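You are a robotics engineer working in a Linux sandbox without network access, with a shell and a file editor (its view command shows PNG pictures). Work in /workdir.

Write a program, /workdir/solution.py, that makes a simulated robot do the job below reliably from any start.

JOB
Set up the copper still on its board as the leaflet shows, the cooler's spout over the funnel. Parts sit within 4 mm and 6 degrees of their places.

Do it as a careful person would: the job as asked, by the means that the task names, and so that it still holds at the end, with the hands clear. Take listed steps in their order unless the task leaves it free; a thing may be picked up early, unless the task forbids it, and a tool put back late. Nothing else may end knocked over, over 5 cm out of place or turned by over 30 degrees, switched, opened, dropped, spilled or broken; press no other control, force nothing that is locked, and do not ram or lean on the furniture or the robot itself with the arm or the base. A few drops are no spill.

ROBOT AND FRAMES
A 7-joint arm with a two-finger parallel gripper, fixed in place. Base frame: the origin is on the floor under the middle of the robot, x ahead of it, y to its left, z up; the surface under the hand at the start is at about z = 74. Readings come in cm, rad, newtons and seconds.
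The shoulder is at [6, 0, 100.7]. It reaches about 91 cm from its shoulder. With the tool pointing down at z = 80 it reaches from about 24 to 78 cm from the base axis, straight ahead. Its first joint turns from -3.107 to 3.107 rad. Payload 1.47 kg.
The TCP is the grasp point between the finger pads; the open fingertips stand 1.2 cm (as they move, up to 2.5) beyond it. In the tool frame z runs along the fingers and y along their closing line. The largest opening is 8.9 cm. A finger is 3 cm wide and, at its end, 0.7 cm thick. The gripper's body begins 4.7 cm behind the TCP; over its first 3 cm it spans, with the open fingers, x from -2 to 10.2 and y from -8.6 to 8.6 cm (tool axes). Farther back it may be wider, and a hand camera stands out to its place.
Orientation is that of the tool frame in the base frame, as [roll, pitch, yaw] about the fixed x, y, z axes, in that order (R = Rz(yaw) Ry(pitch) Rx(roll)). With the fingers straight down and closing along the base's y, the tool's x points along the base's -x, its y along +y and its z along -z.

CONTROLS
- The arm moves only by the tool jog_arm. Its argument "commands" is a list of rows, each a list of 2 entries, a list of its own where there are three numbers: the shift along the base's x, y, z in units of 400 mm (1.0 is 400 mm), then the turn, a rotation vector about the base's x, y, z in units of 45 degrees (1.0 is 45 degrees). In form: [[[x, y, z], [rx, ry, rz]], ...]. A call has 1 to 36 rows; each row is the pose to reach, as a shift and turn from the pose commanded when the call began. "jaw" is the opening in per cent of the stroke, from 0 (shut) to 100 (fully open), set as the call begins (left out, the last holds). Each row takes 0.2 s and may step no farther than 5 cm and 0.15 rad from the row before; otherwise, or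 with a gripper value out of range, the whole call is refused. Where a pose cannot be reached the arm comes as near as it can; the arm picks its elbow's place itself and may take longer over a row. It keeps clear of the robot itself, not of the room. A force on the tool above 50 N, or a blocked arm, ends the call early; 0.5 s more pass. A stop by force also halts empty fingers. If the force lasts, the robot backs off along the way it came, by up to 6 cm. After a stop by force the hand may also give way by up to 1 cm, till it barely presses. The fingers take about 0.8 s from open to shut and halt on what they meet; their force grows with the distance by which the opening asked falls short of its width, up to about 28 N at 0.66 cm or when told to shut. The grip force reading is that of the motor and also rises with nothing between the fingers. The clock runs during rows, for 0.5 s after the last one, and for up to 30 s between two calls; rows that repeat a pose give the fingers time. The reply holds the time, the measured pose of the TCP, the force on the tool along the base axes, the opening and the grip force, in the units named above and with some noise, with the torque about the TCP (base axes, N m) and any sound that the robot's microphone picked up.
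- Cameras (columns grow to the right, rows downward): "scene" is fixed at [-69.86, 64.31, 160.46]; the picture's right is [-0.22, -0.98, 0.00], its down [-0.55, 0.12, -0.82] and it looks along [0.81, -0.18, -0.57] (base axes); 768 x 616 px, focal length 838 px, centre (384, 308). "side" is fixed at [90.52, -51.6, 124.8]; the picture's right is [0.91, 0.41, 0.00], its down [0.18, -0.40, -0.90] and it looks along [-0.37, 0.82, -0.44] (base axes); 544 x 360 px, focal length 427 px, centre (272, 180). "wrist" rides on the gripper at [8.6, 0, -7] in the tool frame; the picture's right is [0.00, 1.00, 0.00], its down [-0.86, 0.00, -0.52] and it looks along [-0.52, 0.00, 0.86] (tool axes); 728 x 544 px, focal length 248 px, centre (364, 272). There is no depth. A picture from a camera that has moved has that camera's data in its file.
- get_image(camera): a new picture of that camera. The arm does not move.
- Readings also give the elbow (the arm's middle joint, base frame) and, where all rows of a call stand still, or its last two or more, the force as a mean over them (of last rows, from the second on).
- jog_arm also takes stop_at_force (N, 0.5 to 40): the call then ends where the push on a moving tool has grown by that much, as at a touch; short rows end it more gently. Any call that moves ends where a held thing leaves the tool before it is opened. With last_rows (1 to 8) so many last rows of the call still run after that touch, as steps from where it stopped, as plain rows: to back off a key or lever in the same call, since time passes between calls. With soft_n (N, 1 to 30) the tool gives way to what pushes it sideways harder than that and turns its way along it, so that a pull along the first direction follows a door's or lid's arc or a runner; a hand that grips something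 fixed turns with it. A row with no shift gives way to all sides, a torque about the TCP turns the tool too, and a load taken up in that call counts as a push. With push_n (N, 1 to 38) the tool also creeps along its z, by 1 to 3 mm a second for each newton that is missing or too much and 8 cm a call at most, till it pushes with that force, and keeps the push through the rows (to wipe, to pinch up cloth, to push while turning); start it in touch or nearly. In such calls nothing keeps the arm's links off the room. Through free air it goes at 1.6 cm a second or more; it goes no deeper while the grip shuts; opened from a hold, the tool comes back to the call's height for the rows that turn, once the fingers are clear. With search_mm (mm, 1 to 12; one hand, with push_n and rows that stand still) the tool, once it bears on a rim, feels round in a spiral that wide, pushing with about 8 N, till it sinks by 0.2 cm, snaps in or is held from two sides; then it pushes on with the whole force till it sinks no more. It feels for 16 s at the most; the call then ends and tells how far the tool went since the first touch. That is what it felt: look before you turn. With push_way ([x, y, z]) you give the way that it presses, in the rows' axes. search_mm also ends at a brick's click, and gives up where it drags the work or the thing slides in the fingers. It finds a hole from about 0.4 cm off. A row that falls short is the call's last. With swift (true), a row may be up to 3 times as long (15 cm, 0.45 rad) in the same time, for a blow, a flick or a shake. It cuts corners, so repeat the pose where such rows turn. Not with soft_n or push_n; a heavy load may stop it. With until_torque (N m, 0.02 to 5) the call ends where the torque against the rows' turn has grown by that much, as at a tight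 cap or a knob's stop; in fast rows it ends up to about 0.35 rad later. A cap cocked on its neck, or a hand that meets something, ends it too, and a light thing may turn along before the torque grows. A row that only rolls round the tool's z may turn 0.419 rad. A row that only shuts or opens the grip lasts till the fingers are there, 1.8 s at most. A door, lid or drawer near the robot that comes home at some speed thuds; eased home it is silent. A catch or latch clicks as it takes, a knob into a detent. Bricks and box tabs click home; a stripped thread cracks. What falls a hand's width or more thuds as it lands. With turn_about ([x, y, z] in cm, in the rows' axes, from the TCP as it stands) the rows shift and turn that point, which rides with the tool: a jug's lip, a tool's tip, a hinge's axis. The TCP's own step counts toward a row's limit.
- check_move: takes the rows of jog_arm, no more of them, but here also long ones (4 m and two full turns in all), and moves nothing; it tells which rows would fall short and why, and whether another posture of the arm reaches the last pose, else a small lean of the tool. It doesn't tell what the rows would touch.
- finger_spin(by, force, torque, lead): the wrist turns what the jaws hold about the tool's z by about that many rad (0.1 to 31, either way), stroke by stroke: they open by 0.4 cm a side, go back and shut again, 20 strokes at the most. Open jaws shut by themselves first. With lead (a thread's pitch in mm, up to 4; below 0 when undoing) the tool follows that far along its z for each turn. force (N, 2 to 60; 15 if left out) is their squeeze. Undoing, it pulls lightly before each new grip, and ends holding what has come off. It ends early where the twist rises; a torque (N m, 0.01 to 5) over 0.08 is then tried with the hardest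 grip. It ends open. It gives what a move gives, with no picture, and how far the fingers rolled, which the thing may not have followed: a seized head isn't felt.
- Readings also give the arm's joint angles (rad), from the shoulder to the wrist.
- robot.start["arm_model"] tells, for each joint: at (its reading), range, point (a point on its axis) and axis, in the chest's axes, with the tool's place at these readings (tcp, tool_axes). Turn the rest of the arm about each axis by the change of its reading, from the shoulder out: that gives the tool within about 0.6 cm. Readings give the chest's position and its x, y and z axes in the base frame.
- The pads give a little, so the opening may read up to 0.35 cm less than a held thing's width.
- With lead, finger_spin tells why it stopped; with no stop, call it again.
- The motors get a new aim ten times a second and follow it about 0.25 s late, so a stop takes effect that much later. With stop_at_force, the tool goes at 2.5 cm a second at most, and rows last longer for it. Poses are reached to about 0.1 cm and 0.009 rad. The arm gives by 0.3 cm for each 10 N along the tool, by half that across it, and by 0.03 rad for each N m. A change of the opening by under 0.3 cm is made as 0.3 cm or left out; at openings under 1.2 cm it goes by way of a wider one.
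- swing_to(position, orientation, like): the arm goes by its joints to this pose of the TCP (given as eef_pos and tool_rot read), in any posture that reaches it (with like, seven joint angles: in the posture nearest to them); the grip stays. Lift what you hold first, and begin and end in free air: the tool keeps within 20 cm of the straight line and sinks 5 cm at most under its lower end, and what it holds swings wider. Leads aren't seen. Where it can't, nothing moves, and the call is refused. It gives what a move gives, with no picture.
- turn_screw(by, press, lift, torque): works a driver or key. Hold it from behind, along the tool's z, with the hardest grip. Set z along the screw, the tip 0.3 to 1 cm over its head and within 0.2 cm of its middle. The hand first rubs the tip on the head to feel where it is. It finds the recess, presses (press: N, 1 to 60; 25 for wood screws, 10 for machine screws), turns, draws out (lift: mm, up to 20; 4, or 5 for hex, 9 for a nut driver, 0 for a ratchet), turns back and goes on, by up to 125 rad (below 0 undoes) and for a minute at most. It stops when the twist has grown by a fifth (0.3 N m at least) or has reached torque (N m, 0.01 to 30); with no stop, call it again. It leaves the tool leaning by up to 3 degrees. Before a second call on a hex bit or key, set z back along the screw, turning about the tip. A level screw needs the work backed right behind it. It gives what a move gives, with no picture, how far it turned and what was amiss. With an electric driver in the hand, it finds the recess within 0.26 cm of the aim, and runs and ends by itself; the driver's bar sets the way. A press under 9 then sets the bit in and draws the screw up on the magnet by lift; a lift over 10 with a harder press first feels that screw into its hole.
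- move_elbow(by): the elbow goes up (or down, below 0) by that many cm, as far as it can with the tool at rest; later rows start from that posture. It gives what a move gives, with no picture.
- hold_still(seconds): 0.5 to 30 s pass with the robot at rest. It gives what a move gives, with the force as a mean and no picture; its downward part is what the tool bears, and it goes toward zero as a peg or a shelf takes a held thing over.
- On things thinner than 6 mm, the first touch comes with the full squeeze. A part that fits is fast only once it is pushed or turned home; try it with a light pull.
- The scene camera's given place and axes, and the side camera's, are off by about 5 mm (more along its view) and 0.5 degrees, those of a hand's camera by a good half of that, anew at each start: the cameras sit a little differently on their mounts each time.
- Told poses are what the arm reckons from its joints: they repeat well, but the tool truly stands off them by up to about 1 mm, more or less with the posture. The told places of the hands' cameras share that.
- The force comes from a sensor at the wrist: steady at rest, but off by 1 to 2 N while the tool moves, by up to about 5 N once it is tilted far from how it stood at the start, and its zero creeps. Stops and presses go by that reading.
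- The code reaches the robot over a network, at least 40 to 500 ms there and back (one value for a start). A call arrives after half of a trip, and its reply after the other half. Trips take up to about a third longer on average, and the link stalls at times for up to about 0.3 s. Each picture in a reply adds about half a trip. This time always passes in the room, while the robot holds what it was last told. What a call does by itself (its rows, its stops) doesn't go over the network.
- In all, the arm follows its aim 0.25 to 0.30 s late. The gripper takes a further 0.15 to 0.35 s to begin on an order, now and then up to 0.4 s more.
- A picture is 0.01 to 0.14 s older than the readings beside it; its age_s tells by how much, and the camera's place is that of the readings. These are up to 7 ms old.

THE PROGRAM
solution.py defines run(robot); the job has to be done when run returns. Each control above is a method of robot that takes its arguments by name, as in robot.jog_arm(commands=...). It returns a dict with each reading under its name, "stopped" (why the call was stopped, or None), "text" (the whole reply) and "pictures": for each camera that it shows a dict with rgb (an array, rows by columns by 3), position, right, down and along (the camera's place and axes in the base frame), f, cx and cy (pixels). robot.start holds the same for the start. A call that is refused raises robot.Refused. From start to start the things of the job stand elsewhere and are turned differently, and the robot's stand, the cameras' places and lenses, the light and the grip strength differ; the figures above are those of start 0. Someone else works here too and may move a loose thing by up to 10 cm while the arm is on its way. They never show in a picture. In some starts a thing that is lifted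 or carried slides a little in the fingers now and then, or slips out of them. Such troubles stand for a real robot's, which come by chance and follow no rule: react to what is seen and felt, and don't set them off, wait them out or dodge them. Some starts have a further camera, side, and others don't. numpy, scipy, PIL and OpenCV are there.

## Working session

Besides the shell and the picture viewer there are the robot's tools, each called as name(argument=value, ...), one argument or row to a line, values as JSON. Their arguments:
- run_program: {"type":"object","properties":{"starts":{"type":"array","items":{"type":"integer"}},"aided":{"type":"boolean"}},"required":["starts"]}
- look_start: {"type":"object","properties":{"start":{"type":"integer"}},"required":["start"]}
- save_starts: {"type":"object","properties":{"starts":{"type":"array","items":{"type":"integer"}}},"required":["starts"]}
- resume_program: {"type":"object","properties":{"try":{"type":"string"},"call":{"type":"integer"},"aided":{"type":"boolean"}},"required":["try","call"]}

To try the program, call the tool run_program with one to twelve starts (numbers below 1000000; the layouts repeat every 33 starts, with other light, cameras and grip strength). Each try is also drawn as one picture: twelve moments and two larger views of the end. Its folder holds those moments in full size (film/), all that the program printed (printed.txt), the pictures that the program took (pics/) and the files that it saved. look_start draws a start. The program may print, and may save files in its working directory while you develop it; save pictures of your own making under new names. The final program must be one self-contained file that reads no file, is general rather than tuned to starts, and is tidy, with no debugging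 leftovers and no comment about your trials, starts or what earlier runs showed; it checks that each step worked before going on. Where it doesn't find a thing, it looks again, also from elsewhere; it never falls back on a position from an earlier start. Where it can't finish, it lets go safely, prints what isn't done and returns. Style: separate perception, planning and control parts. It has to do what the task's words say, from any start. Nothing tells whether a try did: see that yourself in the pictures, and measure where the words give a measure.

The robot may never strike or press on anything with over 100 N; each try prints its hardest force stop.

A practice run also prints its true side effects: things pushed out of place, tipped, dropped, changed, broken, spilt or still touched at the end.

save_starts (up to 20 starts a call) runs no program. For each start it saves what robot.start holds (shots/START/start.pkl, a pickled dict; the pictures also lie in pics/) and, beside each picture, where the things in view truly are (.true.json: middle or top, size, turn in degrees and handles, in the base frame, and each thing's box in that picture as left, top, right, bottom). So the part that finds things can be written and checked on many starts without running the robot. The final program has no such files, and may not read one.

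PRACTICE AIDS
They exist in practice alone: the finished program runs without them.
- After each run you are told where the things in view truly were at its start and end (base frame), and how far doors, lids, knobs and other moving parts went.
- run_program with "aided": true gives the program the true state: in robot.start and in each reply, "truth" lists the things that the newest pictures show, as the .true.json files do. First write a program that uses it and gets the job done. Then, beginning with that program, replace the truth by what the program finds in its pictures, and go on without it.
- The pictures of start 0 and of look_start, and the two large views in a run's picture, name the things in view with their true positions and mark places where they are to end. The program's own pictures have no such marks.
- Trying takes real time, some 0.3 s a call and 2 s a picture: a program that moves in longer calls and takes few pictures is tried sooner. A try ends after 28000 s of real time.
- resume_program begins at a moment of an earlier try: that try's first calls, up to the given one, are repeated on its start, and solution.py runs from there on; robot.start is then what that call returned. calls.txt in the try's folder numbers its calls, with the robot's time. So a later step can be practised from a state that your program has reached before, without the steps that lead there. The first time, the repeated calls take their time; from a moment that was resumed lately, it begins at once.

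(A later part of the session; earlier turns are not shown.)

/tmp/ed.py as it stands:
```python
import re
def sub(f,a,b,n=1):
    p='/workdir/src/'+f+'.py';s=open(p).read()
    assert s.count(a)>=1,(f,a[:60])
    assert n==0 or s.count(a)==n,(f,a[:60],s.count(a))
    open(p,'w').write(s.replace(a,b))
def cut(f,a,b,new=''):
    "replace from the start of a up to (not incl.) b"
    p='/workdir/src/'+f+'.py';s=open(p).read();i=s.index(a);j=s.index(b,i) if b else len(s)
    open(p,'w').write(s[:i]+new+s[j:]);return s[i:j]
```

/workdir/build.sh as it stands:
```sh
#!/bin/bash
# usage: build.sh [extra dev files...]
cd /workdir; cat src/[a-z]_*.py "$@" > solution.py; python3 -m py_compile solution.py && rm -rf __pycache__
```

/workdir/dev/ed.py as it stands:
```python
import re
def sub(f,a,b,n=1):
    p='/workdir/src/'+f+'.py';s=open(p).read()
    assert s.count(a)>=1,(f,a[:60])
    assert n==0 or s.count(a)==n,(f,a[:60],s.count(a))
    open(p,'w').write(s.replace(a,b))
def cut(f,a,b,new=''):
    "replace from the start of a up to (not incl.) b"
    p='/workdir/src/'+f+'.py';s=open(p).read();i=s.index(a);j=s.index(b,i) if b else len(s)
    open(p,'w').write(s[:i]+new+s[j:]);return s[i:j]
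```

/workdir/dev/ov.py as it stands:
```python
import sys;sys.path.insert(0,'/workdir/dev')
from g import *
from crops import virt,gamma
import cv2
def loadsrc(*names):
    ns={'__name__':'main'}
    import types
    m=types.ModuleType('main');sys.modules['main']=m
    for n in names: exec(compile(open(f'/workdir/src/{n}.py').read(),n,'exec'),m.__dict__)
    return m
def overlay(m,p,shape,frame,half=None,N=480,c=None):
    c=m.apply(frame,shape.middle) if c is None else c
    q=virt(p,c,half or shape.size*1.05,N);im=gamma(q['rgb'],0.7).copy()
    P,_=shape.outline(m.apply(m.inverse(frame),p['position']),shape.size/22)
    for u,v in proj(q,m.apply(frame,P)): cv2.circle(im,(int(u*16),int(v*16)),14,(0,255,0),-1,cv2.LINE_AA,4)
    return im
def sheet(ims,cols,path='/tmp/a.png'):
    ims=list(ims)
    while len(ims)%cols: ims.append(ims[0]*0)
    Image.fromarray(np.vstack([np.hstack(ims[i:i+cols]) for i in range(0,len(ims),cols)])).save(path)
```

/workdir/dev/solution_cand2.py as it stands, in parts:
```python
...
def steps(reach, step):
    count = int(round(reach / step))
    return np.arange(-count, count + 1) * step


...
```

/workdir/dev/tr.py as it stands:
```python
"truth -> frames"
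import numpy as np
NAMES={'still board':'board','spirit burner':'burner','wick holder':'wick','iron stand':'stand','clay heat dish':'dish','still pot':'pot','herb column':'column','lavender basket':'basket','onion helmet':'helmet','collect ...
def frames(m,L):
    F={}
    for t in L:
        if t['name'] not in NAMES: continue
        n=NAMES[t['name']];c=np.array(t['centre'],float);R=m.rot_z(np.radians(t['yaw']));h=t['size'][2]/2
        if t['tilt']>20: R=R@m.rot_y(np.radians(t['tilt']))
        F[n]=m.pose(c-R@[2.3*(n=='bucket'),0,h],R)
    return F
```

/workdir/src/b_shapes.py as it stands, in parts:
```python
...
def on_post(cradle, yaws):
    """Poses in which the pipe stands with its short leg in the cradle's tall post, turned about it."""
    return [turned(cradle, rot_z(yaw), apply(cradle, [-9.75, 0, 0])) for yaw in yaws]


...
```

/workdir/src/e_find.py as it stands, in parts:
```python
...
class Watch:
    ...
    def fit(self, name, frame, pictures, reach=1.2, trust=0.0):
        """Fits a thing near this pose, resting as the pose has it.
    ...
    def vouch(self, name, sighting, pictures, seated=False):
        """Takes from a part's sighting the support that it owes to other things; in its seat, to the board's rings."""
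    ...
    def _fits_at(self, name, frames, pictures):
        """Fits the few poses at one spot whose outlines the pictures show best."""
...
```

```bash
cd /workdir && sed -n 125,410p src/e_find.py
```

```text
    distance = np.linalg.norm(places[:, :2] - SHOULDER[:2], axis=1)
    return (distance > 14) & (distance < 91 + beyond)


class Watch:
    """Keeps track of where the things are.

    `field` outlines what looks like the bench, `bench` the part of it that is known to bear things.
    `brought` names the parts that were last held over their seats, `placed` those that have been felt
    into them, and `dim` those that show poorly there.
    """

    def __init__(self, tool, raw):
        self.mount = Mount(inverse(tool) @ camera_pose(raw))
        self.things, self.certainty, self.last_seen = {}, {}, {}
        self.field = self.bench = None
        self.brought, self.placed, self.dim = set(), set(), set()

    def board_bearing(self, scene):
        """Roughly where the board lies, as seen from the shoulder."""
        overview = Overview([Picture(scene, Mount())], SHOULDER, 95, 1.0)
        floors = np.where(in_range(overview.places, 0), 0, np.nan)
        _, frames = next(overview.spots(SHAPES['board'], all_yaws('board', [np.eye(4)])[::2], floors, 1))
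        return heading(frames[0][:3, 3] - SHOULDER)

    def fit(self, name, frame, pictures, reach=1.2, trust=0.0):
        """Fits a thing near this pose, resting as the pose has it.

        A fit right at the pose is preferred by `trust`. Legs and a spout are sought anew if there are several pictures.
        """
        shape, blockers = SHAPES[name], blockers_of(self.things, name, frame)
        pictures = best_views(pictures, shape, frame)
        tipped = min(0.08, 0.25 / shape.size) * (0.05 < lean_of(frame) < 3.1)
        freedom = [0.3, 0.3, 0.02 + tipped, tipped, tipped, 0.1 * (has_yaw(name) or tipped > 0)]
        options = shifted(frame, grid(*[steps(reach, reach / 7)] * 2, [0]))
        sighting = track(shape, frame, pictures, options, freedom, blockers)
        if name == 'pipe' and len(pictures) == 1 and not tipped:
            near = refine(shape, frame, pictures, [0, 0.3, 0, 0, 0, 0.1], blockers, frame[:3, :3])
            sighting = near if near.support + 0.2 > sighting.support else sighting
        elif trust:
            near = refine(shape, frame, pictures, freedom, blockers, reaches=(1.5, 1.5))
            sighting = near if near.support + trust > sighting.support else sighting
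        if name in SWIVELS and len(pictures) > 1:
            swivelled = swivel(shape, sighting.frame, pictures, SWIVELS[name], blockers)
            sighting = refine(shape, swivelled, pictures, freedom, blockers, reaches=(2, 1.5))
            body, limbs = shape.body_and_limbs
            seen = verify(limbs, sighting.frame, pictures, [*blockers, (body, sighting.frame)])
            sighting.support = min(sighting.support, 0.3 + seen.support)
        sighting.colour = colour_match(shape, sighting.frame, pictures, blockers)
        return sighting

    def follow(self, name, pictures, reach=1.2):
        return self.fit(name, self.things[name], pictures, reach)

    def askew(self, name, frame, pictures, pivot, shifts):
        """The best fit of a part that is tilted out of a pose about a pivot, and shifted."""
        shape, blockers = SHAPES[name], blockers_of(self.things, name, frame)
        axes = np.eye(3) if has_yaw(name) else frame[:3, :3]
        tilts = [turned(frame, rot_of(axes @ tilt), pivot) for tilt in grid(steps(0.36, 0.12), steps(0.36, 0.12), [0])]
        pictures = best_views(pictures, shape, frame)
        sighting = track(shape, frame, pictures, np.vstack([shifted(tilted, shifts) for tilted in tilts]),
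                         [0.3, 0.3, 0.3, 0.08, 0.08, 0.05 * (has_yaw(name) or is_tipped(frame))], blockers)
        sighting.colour = colour_match(shape, sighting.frame, pictures, blockers)
        return sighting

    def at_seat(self, name, seat, pictures):
        """The best fit of a part that sits in its seat, or askew on the seat's rim."""
        level = self.vouch(name, self.fit(name, seat, pictures, 0.4, 0.08), pictures, True)
        if level.score > SURE:
            return level
        shifts = grid(steps(0.8, 0.4), steps(0.8, 0.4), np.arange(0, 1.7, 0.4))
        askew = self.vouch(name, self.askew(name, seat, pictures, seat[:3, 3], shifts), pictures, True)
        return askew if askew.score > max(level.score + 0.12, LIKELY) else level

    def in_seat(self, name, pictures):
        """The sighting of a part in its seat, if it can have got there and is not just the seat's own looks."""
        if name not in self.brought or not has_seat(STEP_OF[name], self.things):
            return Sighting()
        sighting = self.at_seat(name, seat_of(STEP_OF[name], self.things), pictures)
        view = (sighting.frame, best_views(pictures, SHAPES[name], sighting.frame),
                blockers_of(self.things, name, sighting.frame))
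        empty = name not in self.placed and (name == 'wick' and colour_match(WICK_TIP, *view) < -0.15
                                             or name == 'coil' and verify(COIL_SOCKET, *view).support < 0.35)
        return Sighting() if empty else sighting

    def propped(self, name, frame, pictures):
        """The best fit of a part near this pose that leans on something."""
        shifts = grid(steps(1.6, 0.4), steps(1.6, 0.4), np.arange(-0.4, 1.3, 0.4))
        leaning = self.askew(name, frame, pictures, apply(frame, SHAPES[name].middle), shifts)
        return self.fit(name, leaning.frame, pictures, 0.4)

    def is_free(self, name, frame):
        """Whether no other thing takes up the room of this one."""
        points = apply(frame, SHAPES[name].skin(1.0)[0])
        return all(SHAPES[other].distance(apply(inverse(place), points)).min() > -0.6
                   for other, place in self.things.items() if other not in (name, 'board', 'rack', 'cradle', 'leaflet'))

    def vouch(self, name, sighting, pictures, seated=False):
        """Takes from a part's sighting the support that it owes to other things; in its seat, to the board's rings."""
        if name not in STEP_OF or (seated and (STEP_OF[name].base != 'board' or 'board' not in self.things)):
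            return sighting
        shape, frame = SHAPES[name], sighting.frame
        holders = ('rack', 'cradle') if name == 'pipe' else ('rack',)
        others = {'board': self.things['board']} if seated else without(self.things, name, *holders)
        rests = [picture.leaving_out(others) for picture in best_views(pictures, shape, frame)]
        blockers = blockers_of(self.things, name, frame)
        on_board = over('board', self.things, apply(frame, shape.middle[None]))[0]
        if on_board and name == 'flask':
            sighting.colour = paleness(shape, frame, rests, blockers)
            if seated and sighting.colour > 0:
                return sighting
        own = verify(shape, frame, rests, blockers)
        sighting.support = min(sighting.support, 0.08 + own.support * min(1, own.count / (0.4 * sighting.count + 1)))
        if on_board and not seated:
            sighting.colour = min(sighting.colour, 0.2)
        elif is_tipped(frame) and not on_board:
            sighting.colour = min(sighting.colour, 0.2 + bareness(shape, frame, rests))
        return sighting

    def _fits_at(self, name, frames, pictures):
        """Fits the few poses at one spot whose outlines the pictures show best."""
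        shape = SHAPES[name]
        reach = max(1.2, 0.13 * shape.size)
        if name == 'leaflet':
            frames = [frame for frame in frames if frame[:3, 1] @ (frame[:3, 3] - SHOULDER) > 0]
        if len(frames) > 3:
            pictures, shifts = best_views(pictures, shape, frames[0]), grid(*[steps(reach, reach / 4)] * 2, [0])
            options = [shifted(frame, shifts) for frame in frames[:64]]
            scores = np.array([edge_scores(shape, frame, pictures, near, slack=1)
                               + (0.3 * colour_scores(shape, frame, pictures, near) if shape.size < 8 else 0)
                               for frame, near in zip(frames, options)])
            frames = [options[index][scores[index].argmax()] for index in np.argsort(-scores.max(1))]
        return [self.fit(name, frame, pictures, reach) for frame in frames[:3 if shape.size > 4 else 5]]

    def seek(self, name, overview, rests, on_board, leaning):
        """The best sighting of a thing in any of these rests, either on the board or anywhere beside it."""
        shape, places = SHAPES[name], overview.places
        floors = np.where(on_board, 1.55, 0.4 * over('rack', self.things, places))
        floors[(over('board', self.things, places) != on_board) | ~in_range(places, 0.6 * shape.size)
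               | (depth_in(self.field, places) < -1)] = np.nan
        best, top = Sighting(), -1
        count = 5 if shape.size > 4 else 14 if len(rests) == 1 else 8
        for rank, (score, frames) in enumerate(overview.spots(shape, all_yaws(name, rests), floors, count)):
            top = max(top, score)
            if score < top - (0.05 if best.score > SURE else 0.3):
                break
            fits = self._fits_at(name, frames, overview.pictures)
            if leaning and rank < 2 and max(fit.score for fit in [best, *fits]) < SURE:
                likeliest = (frames[0], max(fits, key=lambda fit: fit.score).frame)
                fits += [self.propped(name, frame, overview.pictures) for frame in likeliest]
            for sighting in fits:
                if sighting.score > best.score and self.is_free(name, sighting.frame):
                    best = max(best, self.vouch(name, sighting, overview.pictures), key=lambda each: each.score)
        return best

    def _sight(self, name, overview, ways):
        """The best sighting of a thing where it last stood, or in the first few of four ways.

        The ways are: upright beside the board, tipped over beside it, upright on it, tipped over on it.
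        """
        last = self.things.get('cradle') if name == 'pipe' else self.last_seen.get(name)
        best = Sighting()
        if last is not None and apply(last, SHAPES[name].skin(1.0)[0])[:, 2].min() < BENCH + 2.5:
            best = self.vouch(name, self.fit(name, last, overview.pictures, 2.0), overview.pictures)
            best = best if self.is_free(name, best.frame) else Sighting()
            if name == 'pipe' and best.score < SURE:
                fits = self._fits_at(name, on_post(last, steps(np.pi, 0.1)), overview.pictures)
                best = max([best, *[self.vouch(name, fit, overview.pictures) for fit in fits]], key=lambda fit: fit.score)
        options = [(False, False), (True, False), (False, True), (True, True)][:ways if name in STEP_OF else 1]
        for tipped, on_board in options:
            if (tipped or name != 'pipe') and best.score < SURE + 0.12 * (not tipped and not on_board):
                if tipped and 'rack' in self.things:
                    overview = overview.leaving_out({'rack': self.things['rack']})
                rests = rests_of(name) if tipped else [pose(0.4 * UP * (name == 'cradle'))]
                other = self.seek(name, overview, rests, on_board, ways == 4 and name in STEP_OF)
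                best = other if other.score > best.score + 0.04 * tipped else best
        return best

    def find(self, names, pictures, middle, reach, ways):
        """Seeks these things in their seats and round a place, and notes those that it finds."""
        cell = 0.5 if min(SHAPES[name].size for name in names) < 5 else 1.0
        overview = Overview(pictures, middle, reach, cell, self.field if ways == 4 else None)
        self.forget(*names)
        overview = overview.leaving_out(without(self.things, 'rack'))
        for name in sorted(names, key=lambda name: STEPS.index(STEP_OF[name]) if name in self.placed else -1):
            best = self.in_seat(name, pictures)
            elsewhere = self._sight(name, overview, ways) if best.score < SURE else Sighting()
            if name in self.placed and max(elsewhere.score - 0.2, GONE + 0.05) < best.score < SURE:
                self.things[name], self.certainty[name] = best.frame, SURE
                self.dim.add(name)
            elif max(best.score, elsewhere.score) > LIKELY - 0.12 * (ways == 1):
                self.note(name, max(best, elsewhere, key=lambda each: each.score))
            if name in self.things and name not in ('cradle', 'rack'):
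                overview = overview.leaving_out({name: self.things[name]})

    def note(self, name, sighting):
        """Keeps a sighting; one of a part that lies is never sure before a close look."""
        self.things[name] = sighting.frame
        self.certainty[name] = min(sighting.score, SURE - 0.01) if is_tipped(sighting.frame) else sighting.score

    @property
    def missing(self):
        return [name for group in SEARCH_ORDER for name in group if name not in self.things]

    def forget(self, *names):
        self.last_seen.update({name: self.things[name] for name in names if name in self.things})
        self.things = without(self.things, *names)

    def find_all(self, pictures, middle):
        """Finds the things, the plainest first, and with them how the camera sits."""
        self.field = Overview(pictures, middle, 75, 1.0).bench_outline()
        for group in SEARCH_ORDER:
            self.find(group, pictures, middle, 66, 1 + (group is SEARCH_ORDER[-1]))
            if self.things:
                self.things = calibrate(self.things, pictures, self.mount)
                for picture in pictures:
                    picture.mask_hand()
        for name in list(self.things):
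            self.note(name, replace(self.follow(name, pictures, 0.3), frame=self.things[name]))
            if self.certainty[name] < LIKELY:
                self.forget(name)
        feet = [apply(frame, SHAPES[name].skin(1.0)[0]) for name, frame in self.things.items()
                if self.certainty[name] > SURE]
        self.bench = outline_of(np.vstack([middle] + [points[points[:, 2] < BENCH + 1] for points in feet]))

    def check(self, name, pictures):
        """The sighting of a thing where it is thought to be, or None if the pictures show too little of that place."""
        shape, frame, blockers = SHAPES[name], self.things[name], blockers_of(self.things, name)
        clear = []
        for picture in best_views(pictures, shape, frame):
            if picture.shows(apply(frame, shape.skin(2 * shape.grain)[0])).mean() > 0.4:
                outline = apply(frame, shape.outline(apply(inverse(frame), picture.eye), shape.size / 15)[0])
                if in_sight(picture, outline, blockers).mean() > 0.55:
                    clear.append(picture)
        if not clear:
            return None
        sighting = refine(shape, frame, clear, [0.1, 0.1, 0.02, 0, 0, 0.01 * has_yaw(name)], blockers, reaches=(3, 1.5))
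        sighting.colour = colour_match(shape, sighting.frame, clear, blockers)
        return self.vouch(name, sighting, clear, True) if sighting.count >= 25 else None

    def neighbours(self, name):
        """The other parts that stand close to this one."""
        return [other for other, frame in without(self.things, name).items()
                if other in STEP_OF and are_near(name, self.things[name][:3, 3], other, frame[:3, 3])]

    def gone(self, pictures, names):
        """Those of the things that the pictures show not to be where they were, and that bear no part that still is."""
        sightings = {name: self.check(name, pictures) for name in names}
        gone = [name for name, sighting in sightings.items()
                if sighting and max(sighting.score, sighting.support) < GONE - 0.18 * (name in self.dim)]
        borne = [step for step in STEPS
                 if sightings.get(step.part) and step.part not in gone and misfit(step, self.things) < 2]
        return [name for name in gone if not any(name in step.bases for step in borne)]

    def in_hand(self, step, picture, grasp):
        """Fits the held part, which may have slid or swung in the fingers since it was grasped.

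        One picture hardly tells these apart, so each counts only where it fits clearly better,
        and the more so the farther it takes the part aside or up: a part slides by its weight.
        """
        self.things[step.part] = frame = picture.tool @ inverse(grasp)
        shape, axes = SHAPES[step.part], picture.tool[:3, :3]
        loose = step.grip.pinch or step.part == 'pipe'
        pivot = apply(grasp, [0, 0, fingertip(step.grip.width) - 1.2])
        firm = np.array([0.25, 0.1, 0.05, 0.05 if loose else 0.008, 0.008, 0.04 if loose else 0.008])
        sags = grid(steps(0.04 * loose, 0.02), [0], [0])
        swings = grid(steps(0.36 * loose, 0.12), steps(0.36, 0.12), [0])
        offsets = grid(steps(0.6, 0.2), steps(0.2, 0.1), [0])
        slides = grid(steps(0.8, 0.2), [0], np.arange(-0.6, 2.1, 0.2))
        rated = []
        for turns, shifts, extra, margin in ((sags, offsets, 0, 0), (sags, slides, [0, 0, 0.3, 0, 0, 0], 0.08),
                                             (swings, slides, [0, 0, 0.3, 0.03 * loose, 0.06, 0], 0.18)):
            swung = [turned(frame, rot_of(axes @ turn), apply(frame, pivot)) for turn in turns]
            options = np.vstack([shifted(each, shifts @ axes.T) for each in swung])
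            fit = track(shape, frame, [picture], options, firm + extra, axes=axes, pivot=pivot)
            x, y, rise = apply(fit.frame, pivot) - apply(frame, pivot)
            rated.append((fit.support - margin - 0.4 * min(np.hypot(x, y) + max(rise, 0), 0.8), fit))
        return max(rated, key=lambda each: each[0])[1]

    def settle(self, name, picture):
        """Corrects a thing's place by a little, if the picture shows enough of it."""
        freedom = [0.04, 0.04, 0.01, 0, 0, 0.003 * has_yaw(name)]
        fit = refine(SHAPES[name], self.things[name], [picture], freedom, blockers_of(self.things, name))
        if fit.count > 25 and fit.support > 0.45:
            self.things[name] = fit.frame
        return fit
```

```bash
cd /workdir && python3 - <<'E'
import sys; sys.path.insert(0,'dev')
from ed import sub
sub('e_find', """                fits = self._fits_at(name, on_post(last, steps(np.pi, 0.1)), overview.pictures)
                best = max([best, *[self.vouch(name, fit, overview.pictures) for fit in fits]], key=lambda fit: fit.score)
""", """                for fit in self._fits_at(name, on_post(last, steps(np.pi, 0.1)), overview.pictures):
                    best = max(best, self.vouch(name, fit, overview.pictures), key=lambda each: each.score)
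""")
E
awk 'length>120{print FILENAME": "FNR": "length}' src/*.py; cat dev/tplan.py; cat src/g_control.py
```

```text
import sys,time;sys.path.insert(0,'/workdir/dev')
from ov import *
from tr import frames
np.set_printoptions(suppress=True,linewidth=200,precision=2)
m=loadsrc('a_head','b_shapes','c_hand','d_see','e_find','f_plan')
import os;ONLY=os.environ.get("ONLY")
for s in map(int,sys.argv[1:]):
    F=frames(m,truth(s).values());F['cradle']=F['pipe'].copy()
    for n in F:
        if m.lean_of(F[n])>0.1: F[n]=m.pose([*F[n][:2,3],74])
    pts=np.array([f[:3,3] for f in F.values()]);bench=m.outline_of((pts[:,None]+m.circle(6,0,8)).reshape(-1,3))
    b=F['board'];az=m.heading(b[:3,3]-m.SHOULDER);tool=m.from_polar([az,48,106,0,0,-.5]);q=m.usual_joints(tool[None])[0][0]
    out=[];T0=time.time()
    def do(tr):
        global tool,q
        F[tr.step.part]=tr.goal;tool=m.backed_off(tr.place,7);q=m.usual_joints(tool[None])[0][0]
        th=np.degrees(np.arccos(-tr.grasp[2,2]))*(1 if tr.grasp[2,0]>-1e-6 else -1)
        if abs(th)>1 or tr.step.spot is not None: out.append('%s%s:%d'%(tr.step.part[:4],'-ASIDE' if tr.step.spot is not None else '',round(th)))
    for st in m.STEPS[::-1] if not ONLY else []:
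        tr=m.plan_early(st,F,bench,tool,q) if st.part in F else None
        if tr: do(tr)
    out.append('(%d)'%(time.time()-T0))
    for st in m.STEPS:
        if ONLY and st.part not in ONLY: F[st.part]=b@m.pose(st.place);continue
        if st.part not in F: out.append(st.part+':absent');F[st.part]=b@m.pose(st.place);continue
        for _ in range(4):
            tr=m.plan_next(st,F,bench,tool,q)
            if tr is None: out.append(st.part+':FAIL');F[st.part]=b@m.pose(st.place);break
            do(tr)
            if tr.step.part==st.part and tr.step.spot is None: break
    print(s,round(time.time()-T0),' '.join(out),flush=True)


# ======================================================================================
# Control
# ======================================================================================

TOUCH = 4.0
ROWS_PER_CALL = 36
SHIFT_UNIT = 40
TURN_UNIT = np.pi / 4
SEATED = 0.3
NUDGES = np.vstack([np.zeros(3), circle(0.22, 0, 6), np.zeros(3), circle(0.42, 0, 6)])
MOST_MOVES = 8
MOST_SETBACKS = 40
MOST_REPEATS = 8


class Setback(Exception):
    """A move did not do what it was meant to do; `place` is where to look for the cause."""

    def __init__(self, text, place=None):
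        super().__init__(text)
        self.place = place


MISHAPS = (Setback, ArithmeticError, LookupError, ValueError, cv2.error)


def eased(count):
    """Shares of a way of so many steps, with shorter steps at its ends."""
    index = np.arange(count + 2)
    speeds = np.minimum(1, 0.35 * np.minimum(index + 1, count + 2 - index))
    return np.cumsum(speeds) / speeds.sum()


def row_to(goal, now):
    """The row of jog_arm that takes the tool from one pose to another."""
    shift, turn = goal[:3, 3] - now[:3, 3], vector_of(goal[:3, :3] @ now[:3, :3].T)
    return [(shift / SHIFT_UNIT).tolist(), (turn / TURN_UNIT).tolist()]


class Arm:
    """The robot's controls, in poses and cm."""

    def __init__(self, robot):
        self.robot, self.reading = robot, robot.start

    @property
    def twisted(self):
        """Whether the elbow or the wrist has wandered far from the usual posture."""
        return abs(self.joints[2]) > 1.2 or abs(self.joints[4]) > 1.4

    @property
    def tool(self):
        return pose(self.reading['eef_pos'], Rotation.from_euler('xyz', self.reading['tool_rot']).as_matrix())

    @property
    def joints(self):
        return np.array(self.reading['joint angles'])

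    @property
    def opening(self):
        return self.reading['opening']

    def _call(self, control, **arguments):
        try:
            self.reading = control(**arguments)
        except self.robot.Refused as refusal:
            raise Setback(f'the robot refused a move ({refusal})') from None

    def jog(self, tools, opening=None, **options):
        """Passes through the poses, one to a row; returns why it stopped early, if it did."""
        if opening is not None:
            options['jaw'] = float(np.clip(100 * opening / FULL_OPENING, 0, 100))
        for done in range(0, len(tools), ROWS_PER_CALL):
            now, marks = self.tool, tools[done:done + ROWS_PER_CALL]
            self._call(self.robot.jog_arm, commands=[row_to(mark, now) for mark in marks], **options)
            if self.reading['stopped'] or separation(self.tool, marks[-1])[0] > 1.0:
                return self.reading['stopped'] or 'out of reach'
        return None

    def glide(self, legs, step=4.4, turn=0.13, opening=None):
        """Runs along the legs, slowing down at the ends of each."""
        calls = [[]]
        for leg in legs:
            tools = [leg.at(share) for share in eased(leg.count(step, turn))]
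            if calls[-1] and len(calls[-1]) + len(tools) > ROWS_PER_CALL:
                calls.append([])
            calls[-1] += tools
        for tools in calls:
            stopped = self.jog(tools or [self.tool], opening)
            if stopped:
                raise Setback(f'the arm did not get through ({stopped})')

    def move_to(self, tool, step=2.0):
        self.glide([Line(self.tool, tool)], step, 0.08)

    def move_toward(self, tool, step=2.0):
        """Goes straight toward a pose, as far as the arm reaches."""
        self.move_to(within_reach(self.tool, tool, self.joints), step)

    def feel_along(self, marks, force=TOUCH):
        """Goes through (pose, step) marks until it touches something; tells why it stopped on the way."""
        starts = [self.tool] + [tool for tool, _ in marks]
        tools = [row for start, (end, step) in zip(starts, marks) for row in Line(start, end).sampled(step, 0.03)[1:]]
        return self.jog(tools, stop_at_force=force)

    def swing_to(self, tool, posture=None):
        """Goes by its joints to a pose in free air, in this posture or else in the usual one."""
        posture = usual_joints(tool[None])[0][0] if posture is None else posture
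        angles = Rotation.from_matrix(tool[:3, :3]).as_euler('xyz')
        self._call(self.robot.swing_to, position=tool[:3, 3].tolist(), orientation=angles.tolist(),
                   like=posture.tolist())

    def set_opening(self, opening):
        self.jog([self.tool], opening)

    def photo(self, mount):
        return Picture(self.robot.get_image(camera='wrist')['pictures']['wrist'], mount, self.tool, self.opening)


class Lookout:
    """Takes the hand's camera to where it sees the things."""

    def __init__(self, arm, watch):
        self.arm, self.watch = arm, watch
        self.bearing = to_polar(arm.tool)[0]

    def photo(self):
        return self.arm.photo(self.watch.mount)

    def go_to(self, view):
        """Goes to a polar pose, or a free one above it; tells whether there was a way."""
        legs = plan_view(self.watch.things, view, self.arm.tool, self.arm.joints, self.arm.opening)
        if legs is not None:
            self.arm.glide(legs)
        return legs is not None

    def withdraw(self):
        self.go_to(view_at(to_polar(self.arm.tool)[0], 36, BENCH + 44, 0, -0.3))

    def photos_from(self, views):
        pictures = []
        for view in views:
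            self.straighten()
            if self.go_to(view):
                pictures.append(self.photo())
        return pictures

    def straighten(self, things=None, load=None):
        """Brings the elbow back up where it has wandered: on the spot if there is room, else high over everything."""
        arm, tool = self.arm, self.arm.tool
        if abs(arm.joints[2]) > 0.35:
            with suppress(Setback):
                for posture in plan_straightening(things or self.watch.things, tool, arm.joints, arm.opening, load):
                    arm.swing_to(tool, posture)
        if arm.twisted:
            self.untwist(things, load)

    def untwist(self, things=None, load=None):
        """Brings the arm into its usual posture, high over everything."""
        arm, things = self.arm, things or self.watch.things
        high = view_at(to_polar(arm.tool)[0], 42, BENCH + 46 + 8 * (load is not None), 0, -0.3 * (load is None))
        legs = plan_view(things, high, arm.tool, arm.joints, arm.opening, load)
        if legs is not None:
            arm.glide(legs)
        else:
            now = to_polar(arm.tool)
            above = from_polar([now[0], min(now[1], 58), max(now[2] + 1, high[2]), *now[3:]])
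            arm.feel_along([(above, 0.5)], 2 * TOUCH)
        if arm.tool[2, 3] < high[2] - 14:
            raise Setback('the arm cannot rise')
        self._swing_to(from_polar(high), things, load)

    def _swing_to(self, goal, things, load=None):
        """Swings into the usual posture at a pose: at once, or where that is refused, bit by bit."""
        arm = self.arm
        try:
            arm.swing_to(goal)
        except Setback:
            for posture in plan_unwinding(things, goal, arm.joints, arm.opening, load):
                arm.swing_to(forward(posture[None])[0][0], posture)

    def survey(self):
        """Finds all the things at the start."""
        arm, watch = self.arm, self.watch
        with suppress(Setback):
            arm.move_to(shifted(arm.tool, UP * max(0, BENCH + 33 - arm.tool[2, 3])), 4.0)
        self._swing_to(from_polar([self.bearing, 50, BENCH + 33, 0, 0, -0.4]), watch.things)
        self.bearing = watch.board_bearing(arm.robot.start['pictures']['scene'])
        pictures = self.photos_from(survey_views(self.bearing, 1 if to_polar(arm.tool)[0] < self.bearing else -1))
        watch.find_all(pictures, self.middle)
        if 'board' in watch.things:
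            self.bearing = heading(watch.things['board'][:3, 3] - SHOULDER)
        self._find_missing(pictures, self.middle, 66, 2)
        if self.wanted:
            self._find_missing(pictures + self.photos_from(other_views(self.bearing)), self.middle, 66, 4)

    @property
    def middle(self):
        return from_polar([self.bearing, 55, BENCH, 0, 0, 0])[:3, 3]

    @property
    def wanted(self):
        return [name for name in self.watch.missing if name == 'board' or name in STEP_OF]

    def _find_missing(self, pictures, middle, reach, ways):
        """Seeks what is missing in the pictures, and takes a closer look at what they show only faintly."""
        watch = self.watch
        for _ in range(2):
            if watch.missing:
                watch.find(watch.missing, pictures, middle, reach, ways)
            faint = [name for name in watch.things if name in STEP_OF and watch.certainty[name] < SURE]
            for name in faint:
                pictures += self._look_closely(name, ways)
            if not set(faint) & set(self.wanted):
                return

    def _look_closely(self, name, ways):
        watch = self.watch
        place = apply(watch.things[name], SHAPES[name].middle)
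        pictures = self.photos_from(views_of(place, 11 + SHAPES[name].size))
        if pictures:
            watch.find([name], pictures, place, 2 * SHAPES[name].size + 4, ways)
        watch.certainty[name] = SURE
        return pictures

    def search(self, place):
        """Checks the things round a place and seeks what is lost, there and then everywhere."""
        watch, pictures = self.watch, []
        for views, middle, reach in ((views_of(np.r_[place[:2], BENCH], 24), place, 26),
                                     (survey_views(self.bearing, 1), self.middle, 66),
                                     (other_views(self.bearing), self.middle, 66)):
            pictures += self.photos_from(views)
            watch.forget(*watch.gone(pictures, watch.things))
            if pictures:
                self._find_missing(pictures, middle, reach, 4)
            if not self.wanted:
                return

    def expect(self, picture, names):
        """Raises a setback if the picture shows that any of these things has gone from its place."""
        gone = self.watch.gone([picture], names)
        if gone:
            place = self.watch.things[gone[0]][:3, 3]
            self.watch.forget(*gone)
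            raise Setback(f'not where it was: the {", the ".join(gone)}', place)

    def check_placed(self, step, seat):
        """Sees how a part sits that has just been let go, from other sides too if there is doubt."""
        watch, part = self.watch, step.part
        pictures = [self.photo()]
        watch.note(part, watch.at_seat(part, seat, pictures))
        if watch.certainty[part] < LIKELY + 0.05 or misfit(step, watch.things) > 0.7 or part == 'bucket':
            pictures += self.photos_from(views_of(apply(seat, SHAPES[part].middle), 11 + SHAPES[part].size))
            watch.note(part, watch.at_seat(part, seat, pictures))
        if watch.certainty[part] < GONE:
            watch.forget(part)
            raise Setback(f'the {part} did not stay where it was put', seat[:3, 3])
        if watch.certainty[part] < LIKELY + 0.05:
            watch.dim.add(part)
        watch.certainty[part] = SURE


class Mover:
    """Takes a part, carries it and sets it down."""

    def __init__(self, arm, lookout):
        self.arm, self.lookout, self.watch = arm, lookout, lookout.watch
        self.transfer, self.grasp, self.grip_opening = None, None, 0.0
        self.blocked = {part: () for part in STEP_OF}

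    @property
    def others(self):
        return without(self.watch.things, self.transfer.step.part)

    @property
    def holding(self):
        return self.transfer is not None and self.arm.opening > 0.25

    def move(self, transfer):
        if self._approach(transfer):
            self._take(transfer)
            self._deliver()

    def _approach(self, transfer):
        """Goes up to the part and looks at it; tells whether the plan still fits."""
        watch, part = self.watch, transfer.step.part
        self.arm.glide(transfer.route, opening=transfer.opening)
        picture, before = self.lookout.photo(), watch.things[part]
        sighting = watch.follow(part, [picture])
        distance, angle = separation(sighting.frame @ transfer.grasp, transfer.pick)
        if sighting.score < LIKELY - 0.05 or (has_yaw(part) and distance > 0.5):
            watch.forget(part)
            raise Setback(f'the {part} is not where it was', before[:3, 3])
        watch.things[part] = sighting.frame
        self.lookout.expect(picture, watch.neighbours(part))
        transfer.pick = sighting.frame @ transfer.grasp
        return distance < 0.5 and angle < 0.15

    def _take(self, transfer):
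        """Closes on the part, which the pads then centre and square between them, and lifts it."""
        arm, step, pick = self.arm, transfer.step, transfer.pick
        frame, lift, grip = self.watch.things[step.part], lift_of(step, self.watch.things), step.grip
        arm.feel_along([(backed_off(pick, by), pace) for by, pace in ((4.5, 0.5), (0.6, 0.5), (-grip.deeper, 0.2))])
        reached = (arm.tool[:3, 3] - pick[:3, 3]) @ pick[:3, 2] > -0.3
        if reached:
            if grip.deeper:
                arm.move_to(shifted(arm.tool, 0.08 * UP))
            off = inverse(pick) @ arm.tool
            transfer.regrasp(transfer.grasp @ pose(off[:3, 3] * [1, 0, 1], rot_y(vector_of(off[:3, :3])[1])))
            arm.set_opening(0)
        if not reached or abs(arm.opening - grip.width + 0.1) > min(0.6, 0.5 * grip.width):
            self.blocked[step.part] += (pick,)
            arm.set_opening(transfer.opening)
            arm.move_to(backed_off(pick, STAND_OFF))
            self.watch.forget(step.part)
            raise Setback(f'the fingers missed the {step.part}', frame[:3, 3])
        self.transfer, self.grasp, self.grip_opening = transfer, transfer.grasp, arm.opening
        self.watch.brought.discard(step.part)
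        self.watch.placed.discard(step.part)
        arm.move_to(shifted(arm.tool, lift * UP), 1.0)

    def _check_hold(self):
        change, self.grip_opening = abs(self.arm.opening - self.grip_opening), self.arm.opening
        if not self.holding or change > 0.5:
            raise Setback(f'the {self.transfer.step.part} has slipped')

    def _deliver(self):
        arm, transfer = self.arm, self.transfer
        step = transfer.step
        self._check_hold()
        way = plan_route(self.others, arm.tool, shifted(transfer.place, step.rise * UP), arm.joints, arm.opening,
                         load_points(step.part, transfer.grasp))
        if way is None:
            raise Setback(f'there is no free way for the {step.part}')
        arm.glide(way[0], 3.2, 0.11)
        self._line_up()
        self._lower()
        seat = shifted(transfer.goal, (arm.tool - transfer.place)[:3, 3] * [1, 1, 0])
        self.watch.things[step.part] = seat
        if step.spot is None:
            self.watch.brought.add(step.part)
            self.watch.placed.add(step.part)
        self._let_go()
        self.lookout.check_placed(step, seat)

    def _line_up(self):
        """Looks at the held part and its seat until it hangs right over it."""
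        arm, watch, transfer = self.arm, self.watch, self.transfer
        step, support = transfer.step, 0.0
        for _ in range(3):
            self._check_hold()
            picture = self.lookout.photo()
            spin = inverse(seat_of(step, watch.things))[:3, :3] @ transfer.goal[:3, :3]
            sighting = watch.in_hand(step, picture, self.grasp)
            if sighting.support < support - 0.12:
                sighting = watch.in_hand(step, picture, transfer.grasp)
            support = sighting.support
            if support < 0.33:
                if step.spot is None:
                    raise Setback(f'the {step.part} does not hang as it should')
                return
            watch.things[step.part] = sighting.frame
            transfer.grasp = inverse(sighting.frame) @ picture.tool
            self.lookout.expect(picture, step.bases)
            for base in step.bases:
                watch.settle(base, picture)
            transfer.place = seat_of(step, watch.things) @ pose(rotation=spin) @ transfer.grasp
            hover = shifted(transfer.place, step.rise * UP)
            distance, angle = separation(arm.tool, hover)
            if distance < 0.6 and angle < 0.06:
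                return
            arm.move_to(hover)

    def _lower(self):
        """Lowers the part till it touches; where it catches on a rim, tries again a little to the side."""
        arm, transfer = self.arm, self.transfer
        step = transfer.step
        short = self._feel_down(transfer.place)
        for nudge in NUDGES if step.socketed else []:
            if short < SEATED or (nudge.any() and short > step.entry + 0.5):
                break
            if nudge.any():
                arm.move_to(shifted(arm.tool, 0.5 * UP), 0.5)
            else:
                arm.move_to(shifted(transfer.place, step.rise * UP), 1.0)
                self._line_up()
            short = self._feel_down(shifted(transfer.place, nudge))
        if short >= SEATED and step.spot is None:
            self.blocked[step.part] += (transfer.place,)
            arm.move_to(shifted(transfer.place, step.rise * UP), 1.0)
            raise Setback(f'the {step.part} does not go into its place')

    def _feel_down(self, place):
        """Goes down to a pose, and on from each touch for as long as the part sinks; returns how far short it ends."""
        arm, step = self.arm, self.transfer.step
        short = arm.tool[2, 3] - place[2, 3]
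        while True:
            marks = [(min(short, step.rise - 0.8), 0.4), (step.entry + 0.3, 0.4),
                     (0.4, 0.15 + 0.03 * step.entry), (-0.8, 0.12)]
            arm.feel_along([(shifted(place, height * UP), pace) for height, pace in marks if height <= short], 3.0)
            self._check_hold()
            before, short = short, arm.tool[2, 3] - place[2, 3]
            if short < SEATED or short > before - 0.15:
                return short
            place = shifted(place, (arm.tool - place)[:3, 3] * [1, 1, 0])

    def _let_go(self):
        arm = self.arm
        arm.set_opening(widest_opening(self.others, arm.tool, self.transfer.step.grip))
        self.transfer = None
        arm.move_toward(backed_off(arm.tool, STAND_OFF), 1.6)

    def empty_hand(self):
        """Sets down what the hand still holds; forgets where a part is that it has lost."""
        arm, watch = self.arm, self.watch
        if self.holding:
            arm.set_opening(0)
        if self.holding:
            self.grip_opening = arm.opening
            self.lookout.straighten(self.others, load_points(self.transfer.step.part, self.transfer.grasp))
            transfer = plan_set_down(self.transfer, self.others, watch.bench, arm.tool, arm.joints)
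            back = self.transfer.step.aside(self.transfer.pick @ inverse(self.transfer.grasp))
            self.transfer = transfer or replace(self.transfer, step=back, place=self.transfer.pick)
            self._deliver()
        elif self.transfer is not None:
            part, self.transfer = self.transfer.step.part, None
            if 'board' in watch.things and is_over_seat(part, arm.tool @ inverse(self.grasp), watch.things, 7):
                watch.brought.add(part)
            watch.forget(part)
            arm.move_toward(shifted(arm.tool, LIFT * UP))

    def put_down(self):
        """Lowers a part that cannot be carried anywhere till something bears it, and lets go."""
        if self.holding:
            self.arm.feel_along([(shifted(self.arm.tool, (BENCH - self.arm.tool[2, 3]) * UP), 0.5)], 3.0)
            self.watch.forget(self.transfer.step.part)
            self._let_go()


class Job:
    """Builds the still step by step, and deals with what goes wrong on the way."""

    def __init__(self, robot):
        self.arm = Arm(robot)
        self.watch = Watch(self.arm.tool, robot.start['pictures']['wrist'])
        self.lookout = Lookout(self.arm, self.watch)
        self.mover = Mover(self.arm, self.lookout)
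        self.moves = dict.fromkeys(STEP_OF, 0)
        self.placings = dict.fromkeys(STEP_OF, 0)
        self.unchecked = list(STEPS)

    def _plan(self, planner, step):
        self.lookout.straighten()
        step = replace(step, shunned=self.mover.blocked[step.part])
        return planner(step, self.watch.things, self.watch.bench, self.arm.tool, self.arm.joints)

    def _fetch_early(self):
        while self.unchecked:
            step = self.unchecked.pop()
            transfer = self._plan(plan_early, step) if step.part in self.watch.things else None
            if transfer is not None:
                self.unchecked += [step] * (self.moves[step.part] < 2)
                self.moves[step.part] += 1
                self.mover.move(transfer)

    def _next_step(self):
        left = steps_left(self.watch.things, [part for part, count in self.placings.items() if count > 2])
        return left[0] if left else None

    def _work(self):
        """Does the steps that are left; returns what keeps it from going on, if anything does."""
        if 'board' not in self.watch.things:
            return 'the board cannot be found'
        self._fetch_early()
        while step := self._next_step():
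            if step.part not in self.watch.things:
                self.lookout.search(self.lookout.middle)
                if step.part not in self.watch.things:
                    return f'the {step.part} cannot be found'
                continue
            if self.moves[step.part] >= MOST_MOVES:
                return f'the {step.part} cannot be put in its place'
            self.moves[step.part] += 1
            transfer = self._plan(plan_next, step)
            if transfer is None:
                self.lookout.untwist()
                transfer = self._plan(plan_next, step)
            if transfer is None:
                self.moves[step.part] += 2
                place = self.watch.things[step.part][:3, 3]
                self.watch.forget(step.part)
                raise Setback(f'the {step.part} cannot be reached', place)
            self.mover.move(transfer)
            self.placings[step.part] += misfit(step, self.watch.things) < 2
        self._inspect()
        return None

    def _inspect(self):
        """Looks the finished still over from both ends."""
        board = self.watch.things['board']
        for along in (RECEIVER, STILL):
            for picture in self.lookout.photos_from(views_of(apply(board, [along, 0, 0]), 36)[:1]):
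                self.lookout.expect(picture, [*STEP_OF, 'board'])

    def run(self):
        trouble, obstacle, setbacks = None, 'too much went wrong', []
        while len(setbacks) < MOST_SETBACKS:
            try:
                if self.watch.bench is None:
                    self.lookout.survey()
                elif trouble is not None:
                    self.mover.empty_hand()
                    self.lookout.search(trouble)
                obstacle = self._work()
                break
            except MISHAPS as setback:
                print(f'Setback: {setback}.')
                trouble = self.arm.tool[:3, 3] if getattr(setback, 'place', None) is None else setback.place
                setbacks.append(str(setback))
                if setbacks[-MOST_REPEATS:].count(str(setback)) == MOST_REPEATS:
                    break
        self._finish(obstacle)

    def _finish(self, obstacle):
        """Leaves the hand empty and clear, and tells what is not done."""
        for action in (self.mover.empty_hand, self.mover.put_down, self.lookout.withdraw):
            try:
                action()
            except MISHAPS as setback:
                print(f'While taking the hand clear: {setback}.')
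        left = [step.part for step in steps_left(self.watch.things)]
        if obstacle:
            print(f'Stopped: {obstacle}.')
        print(f'Not done: {", ".join(left)}.' if left else 'The still is set up.')


def run(robot):
    Job(robot).run()
```

```bash
cd /workdir && ./build.sh && cp solution.py dev/solution_cand3.py && cp -r src dev/src_bak14 && ls shots | tr '\n' ' ' && echo && (OMP_NUM_THREADS=1 timeout 500 python3 dev/tplan.py $(seq 0 2 32) > /tmp/tp0.txt 2>&1 & OMP_NUM_THREADS=1 timeout 500 python3 dev/tplan.py $(seq 1 2 32) > /tmp/tp1.txt 2>&1; wait); cat /tmp/tp0.txt /tmp/tp1.txt | sort -n
```

```text
0 1 10 11 12 13 14 15 16 17 18 19 2 20 21 22 23 24 25 26 27 28 29 3 30 31 32 4 5 6 7 8 9 
0 14 (2) stan:30 dish:27 helm:10 pede:10 buck:5 pipe:10 ther:10
1 17 (2) wick:10 stan:3 dish:27 pede:30 buck:5 pipe:18
2 15 (2) stan:10 dish:27 flas:10 funn:10 pede:38 buck:5 coil:10 pipe:31 ther:10
3 21 (7) stan:3 dish:27 helm:10 flas:10 funn:10 pede:52 buck:5 coil:20 pipe:42 ther:10
4 29 (4) burn:20 wick:10 stan:10 dish:27 pot:20 colu:20 bask:38 helm:38 funn:10 pede:38 buck:5 coil:20 pipe:54 ther:30
5 19 (5) stan:3 dish:27 pede:10 buck:5
6 18 (2) stan:3 dish:27 pede:10 buck:5 pipe:15
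7 18 (3) stan:3 dish:27 pede:30 buck:5 pipe:18
8 19 (6) stan:3 dish:27 buck:5
9 14 (3) stan:3 dish:27 colu:10 bask:10 helm:10 flas:10 funn:10 pede:45 buck:5 coil:10 pipe:25 ther:20
10 14 (2) stan:3 dish:27 pede:30 buck:5 pipe:18
11 16 (3) stan:10 dish:27 flas:10 funn:10 pede:38 buck:5 coil:10 pipe:31 ther:10
12 19 (3) wick:10 stan:20 dish:27 pot:10 colu:10 bask:10 helm:10 flas:10 funn:10 pede:45 buck:5 coil:20 pipe:31 ther:20
13 14 (1) stan:3 dish:27 pede:20 buck:5 pipe:15
14 18 (3) stan:3 dish:27 pede:20 buck:5 coil:10 pipe:18 ther:10
15 17 (1) stan:3 dish:27 buck:5 pipe:15
16 15 (2) stan:3 dish:27 bask:10 helm:10 flas:10 pede:30 buck:5 pipe:15 ther:10
17 18 (3) stan:3 dish:27 funn:-10 pede:10 buck:5 coil:30 pipe:10
18 19 (5) stan:3 dish:27 pede:20 buck:5 coil:20 pipe:46
19 17 (2) stan:3 dish:27 pede:30 buck:5 pipe:15
20 14 (1) stan:3 dish:27 pede:30 buck:5 coil:10 pipe:15 ther:10
21 19 (1) stan:3 dish:27 pede:10 buck:5
22 16 (5) stan:20 dish:27 helm:10 pede:20 buck:5 coil:10 pipe:18 ther:10
23 18 (2) stan:3 dish:27 flas:10 funn:-10 buck:5 pipe:-10
24 14 (1) stan:3 dish:27 pede:10 buck:5 coil:10
25 23 (8) stan:3 dish:27 bask:10 pede:30 buck:5 pipe:18
26 15 (2) stan:3 dish:27 pede:45 buck:5 pipe:31
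27 16 (3) stan:3 dish:27 pede:10 buck:5 pipe:10
28 15 (2) stan:3 dish:27 flas:30 buck:5 pipe:15
29 16 (3) stan:3 dish:27 pede:38 buck:5 pipe:18
30 21 (4) stan:3 dish:27 pot:10 colu:10 bask:10 helm:20 pede:30 buck:5 coil:45 pipe:30 ther:20
31 16 (2) stan:3 dish:27 pede:30 buck:5 pipe:18 ther:10
32 26 pede-ASIDE:52 (9) burn:10 wick:-10 stan:3 dish:27 pot:20 colu:20 bask:20 helm:38 buck:5 pipe:54 ther:30
```

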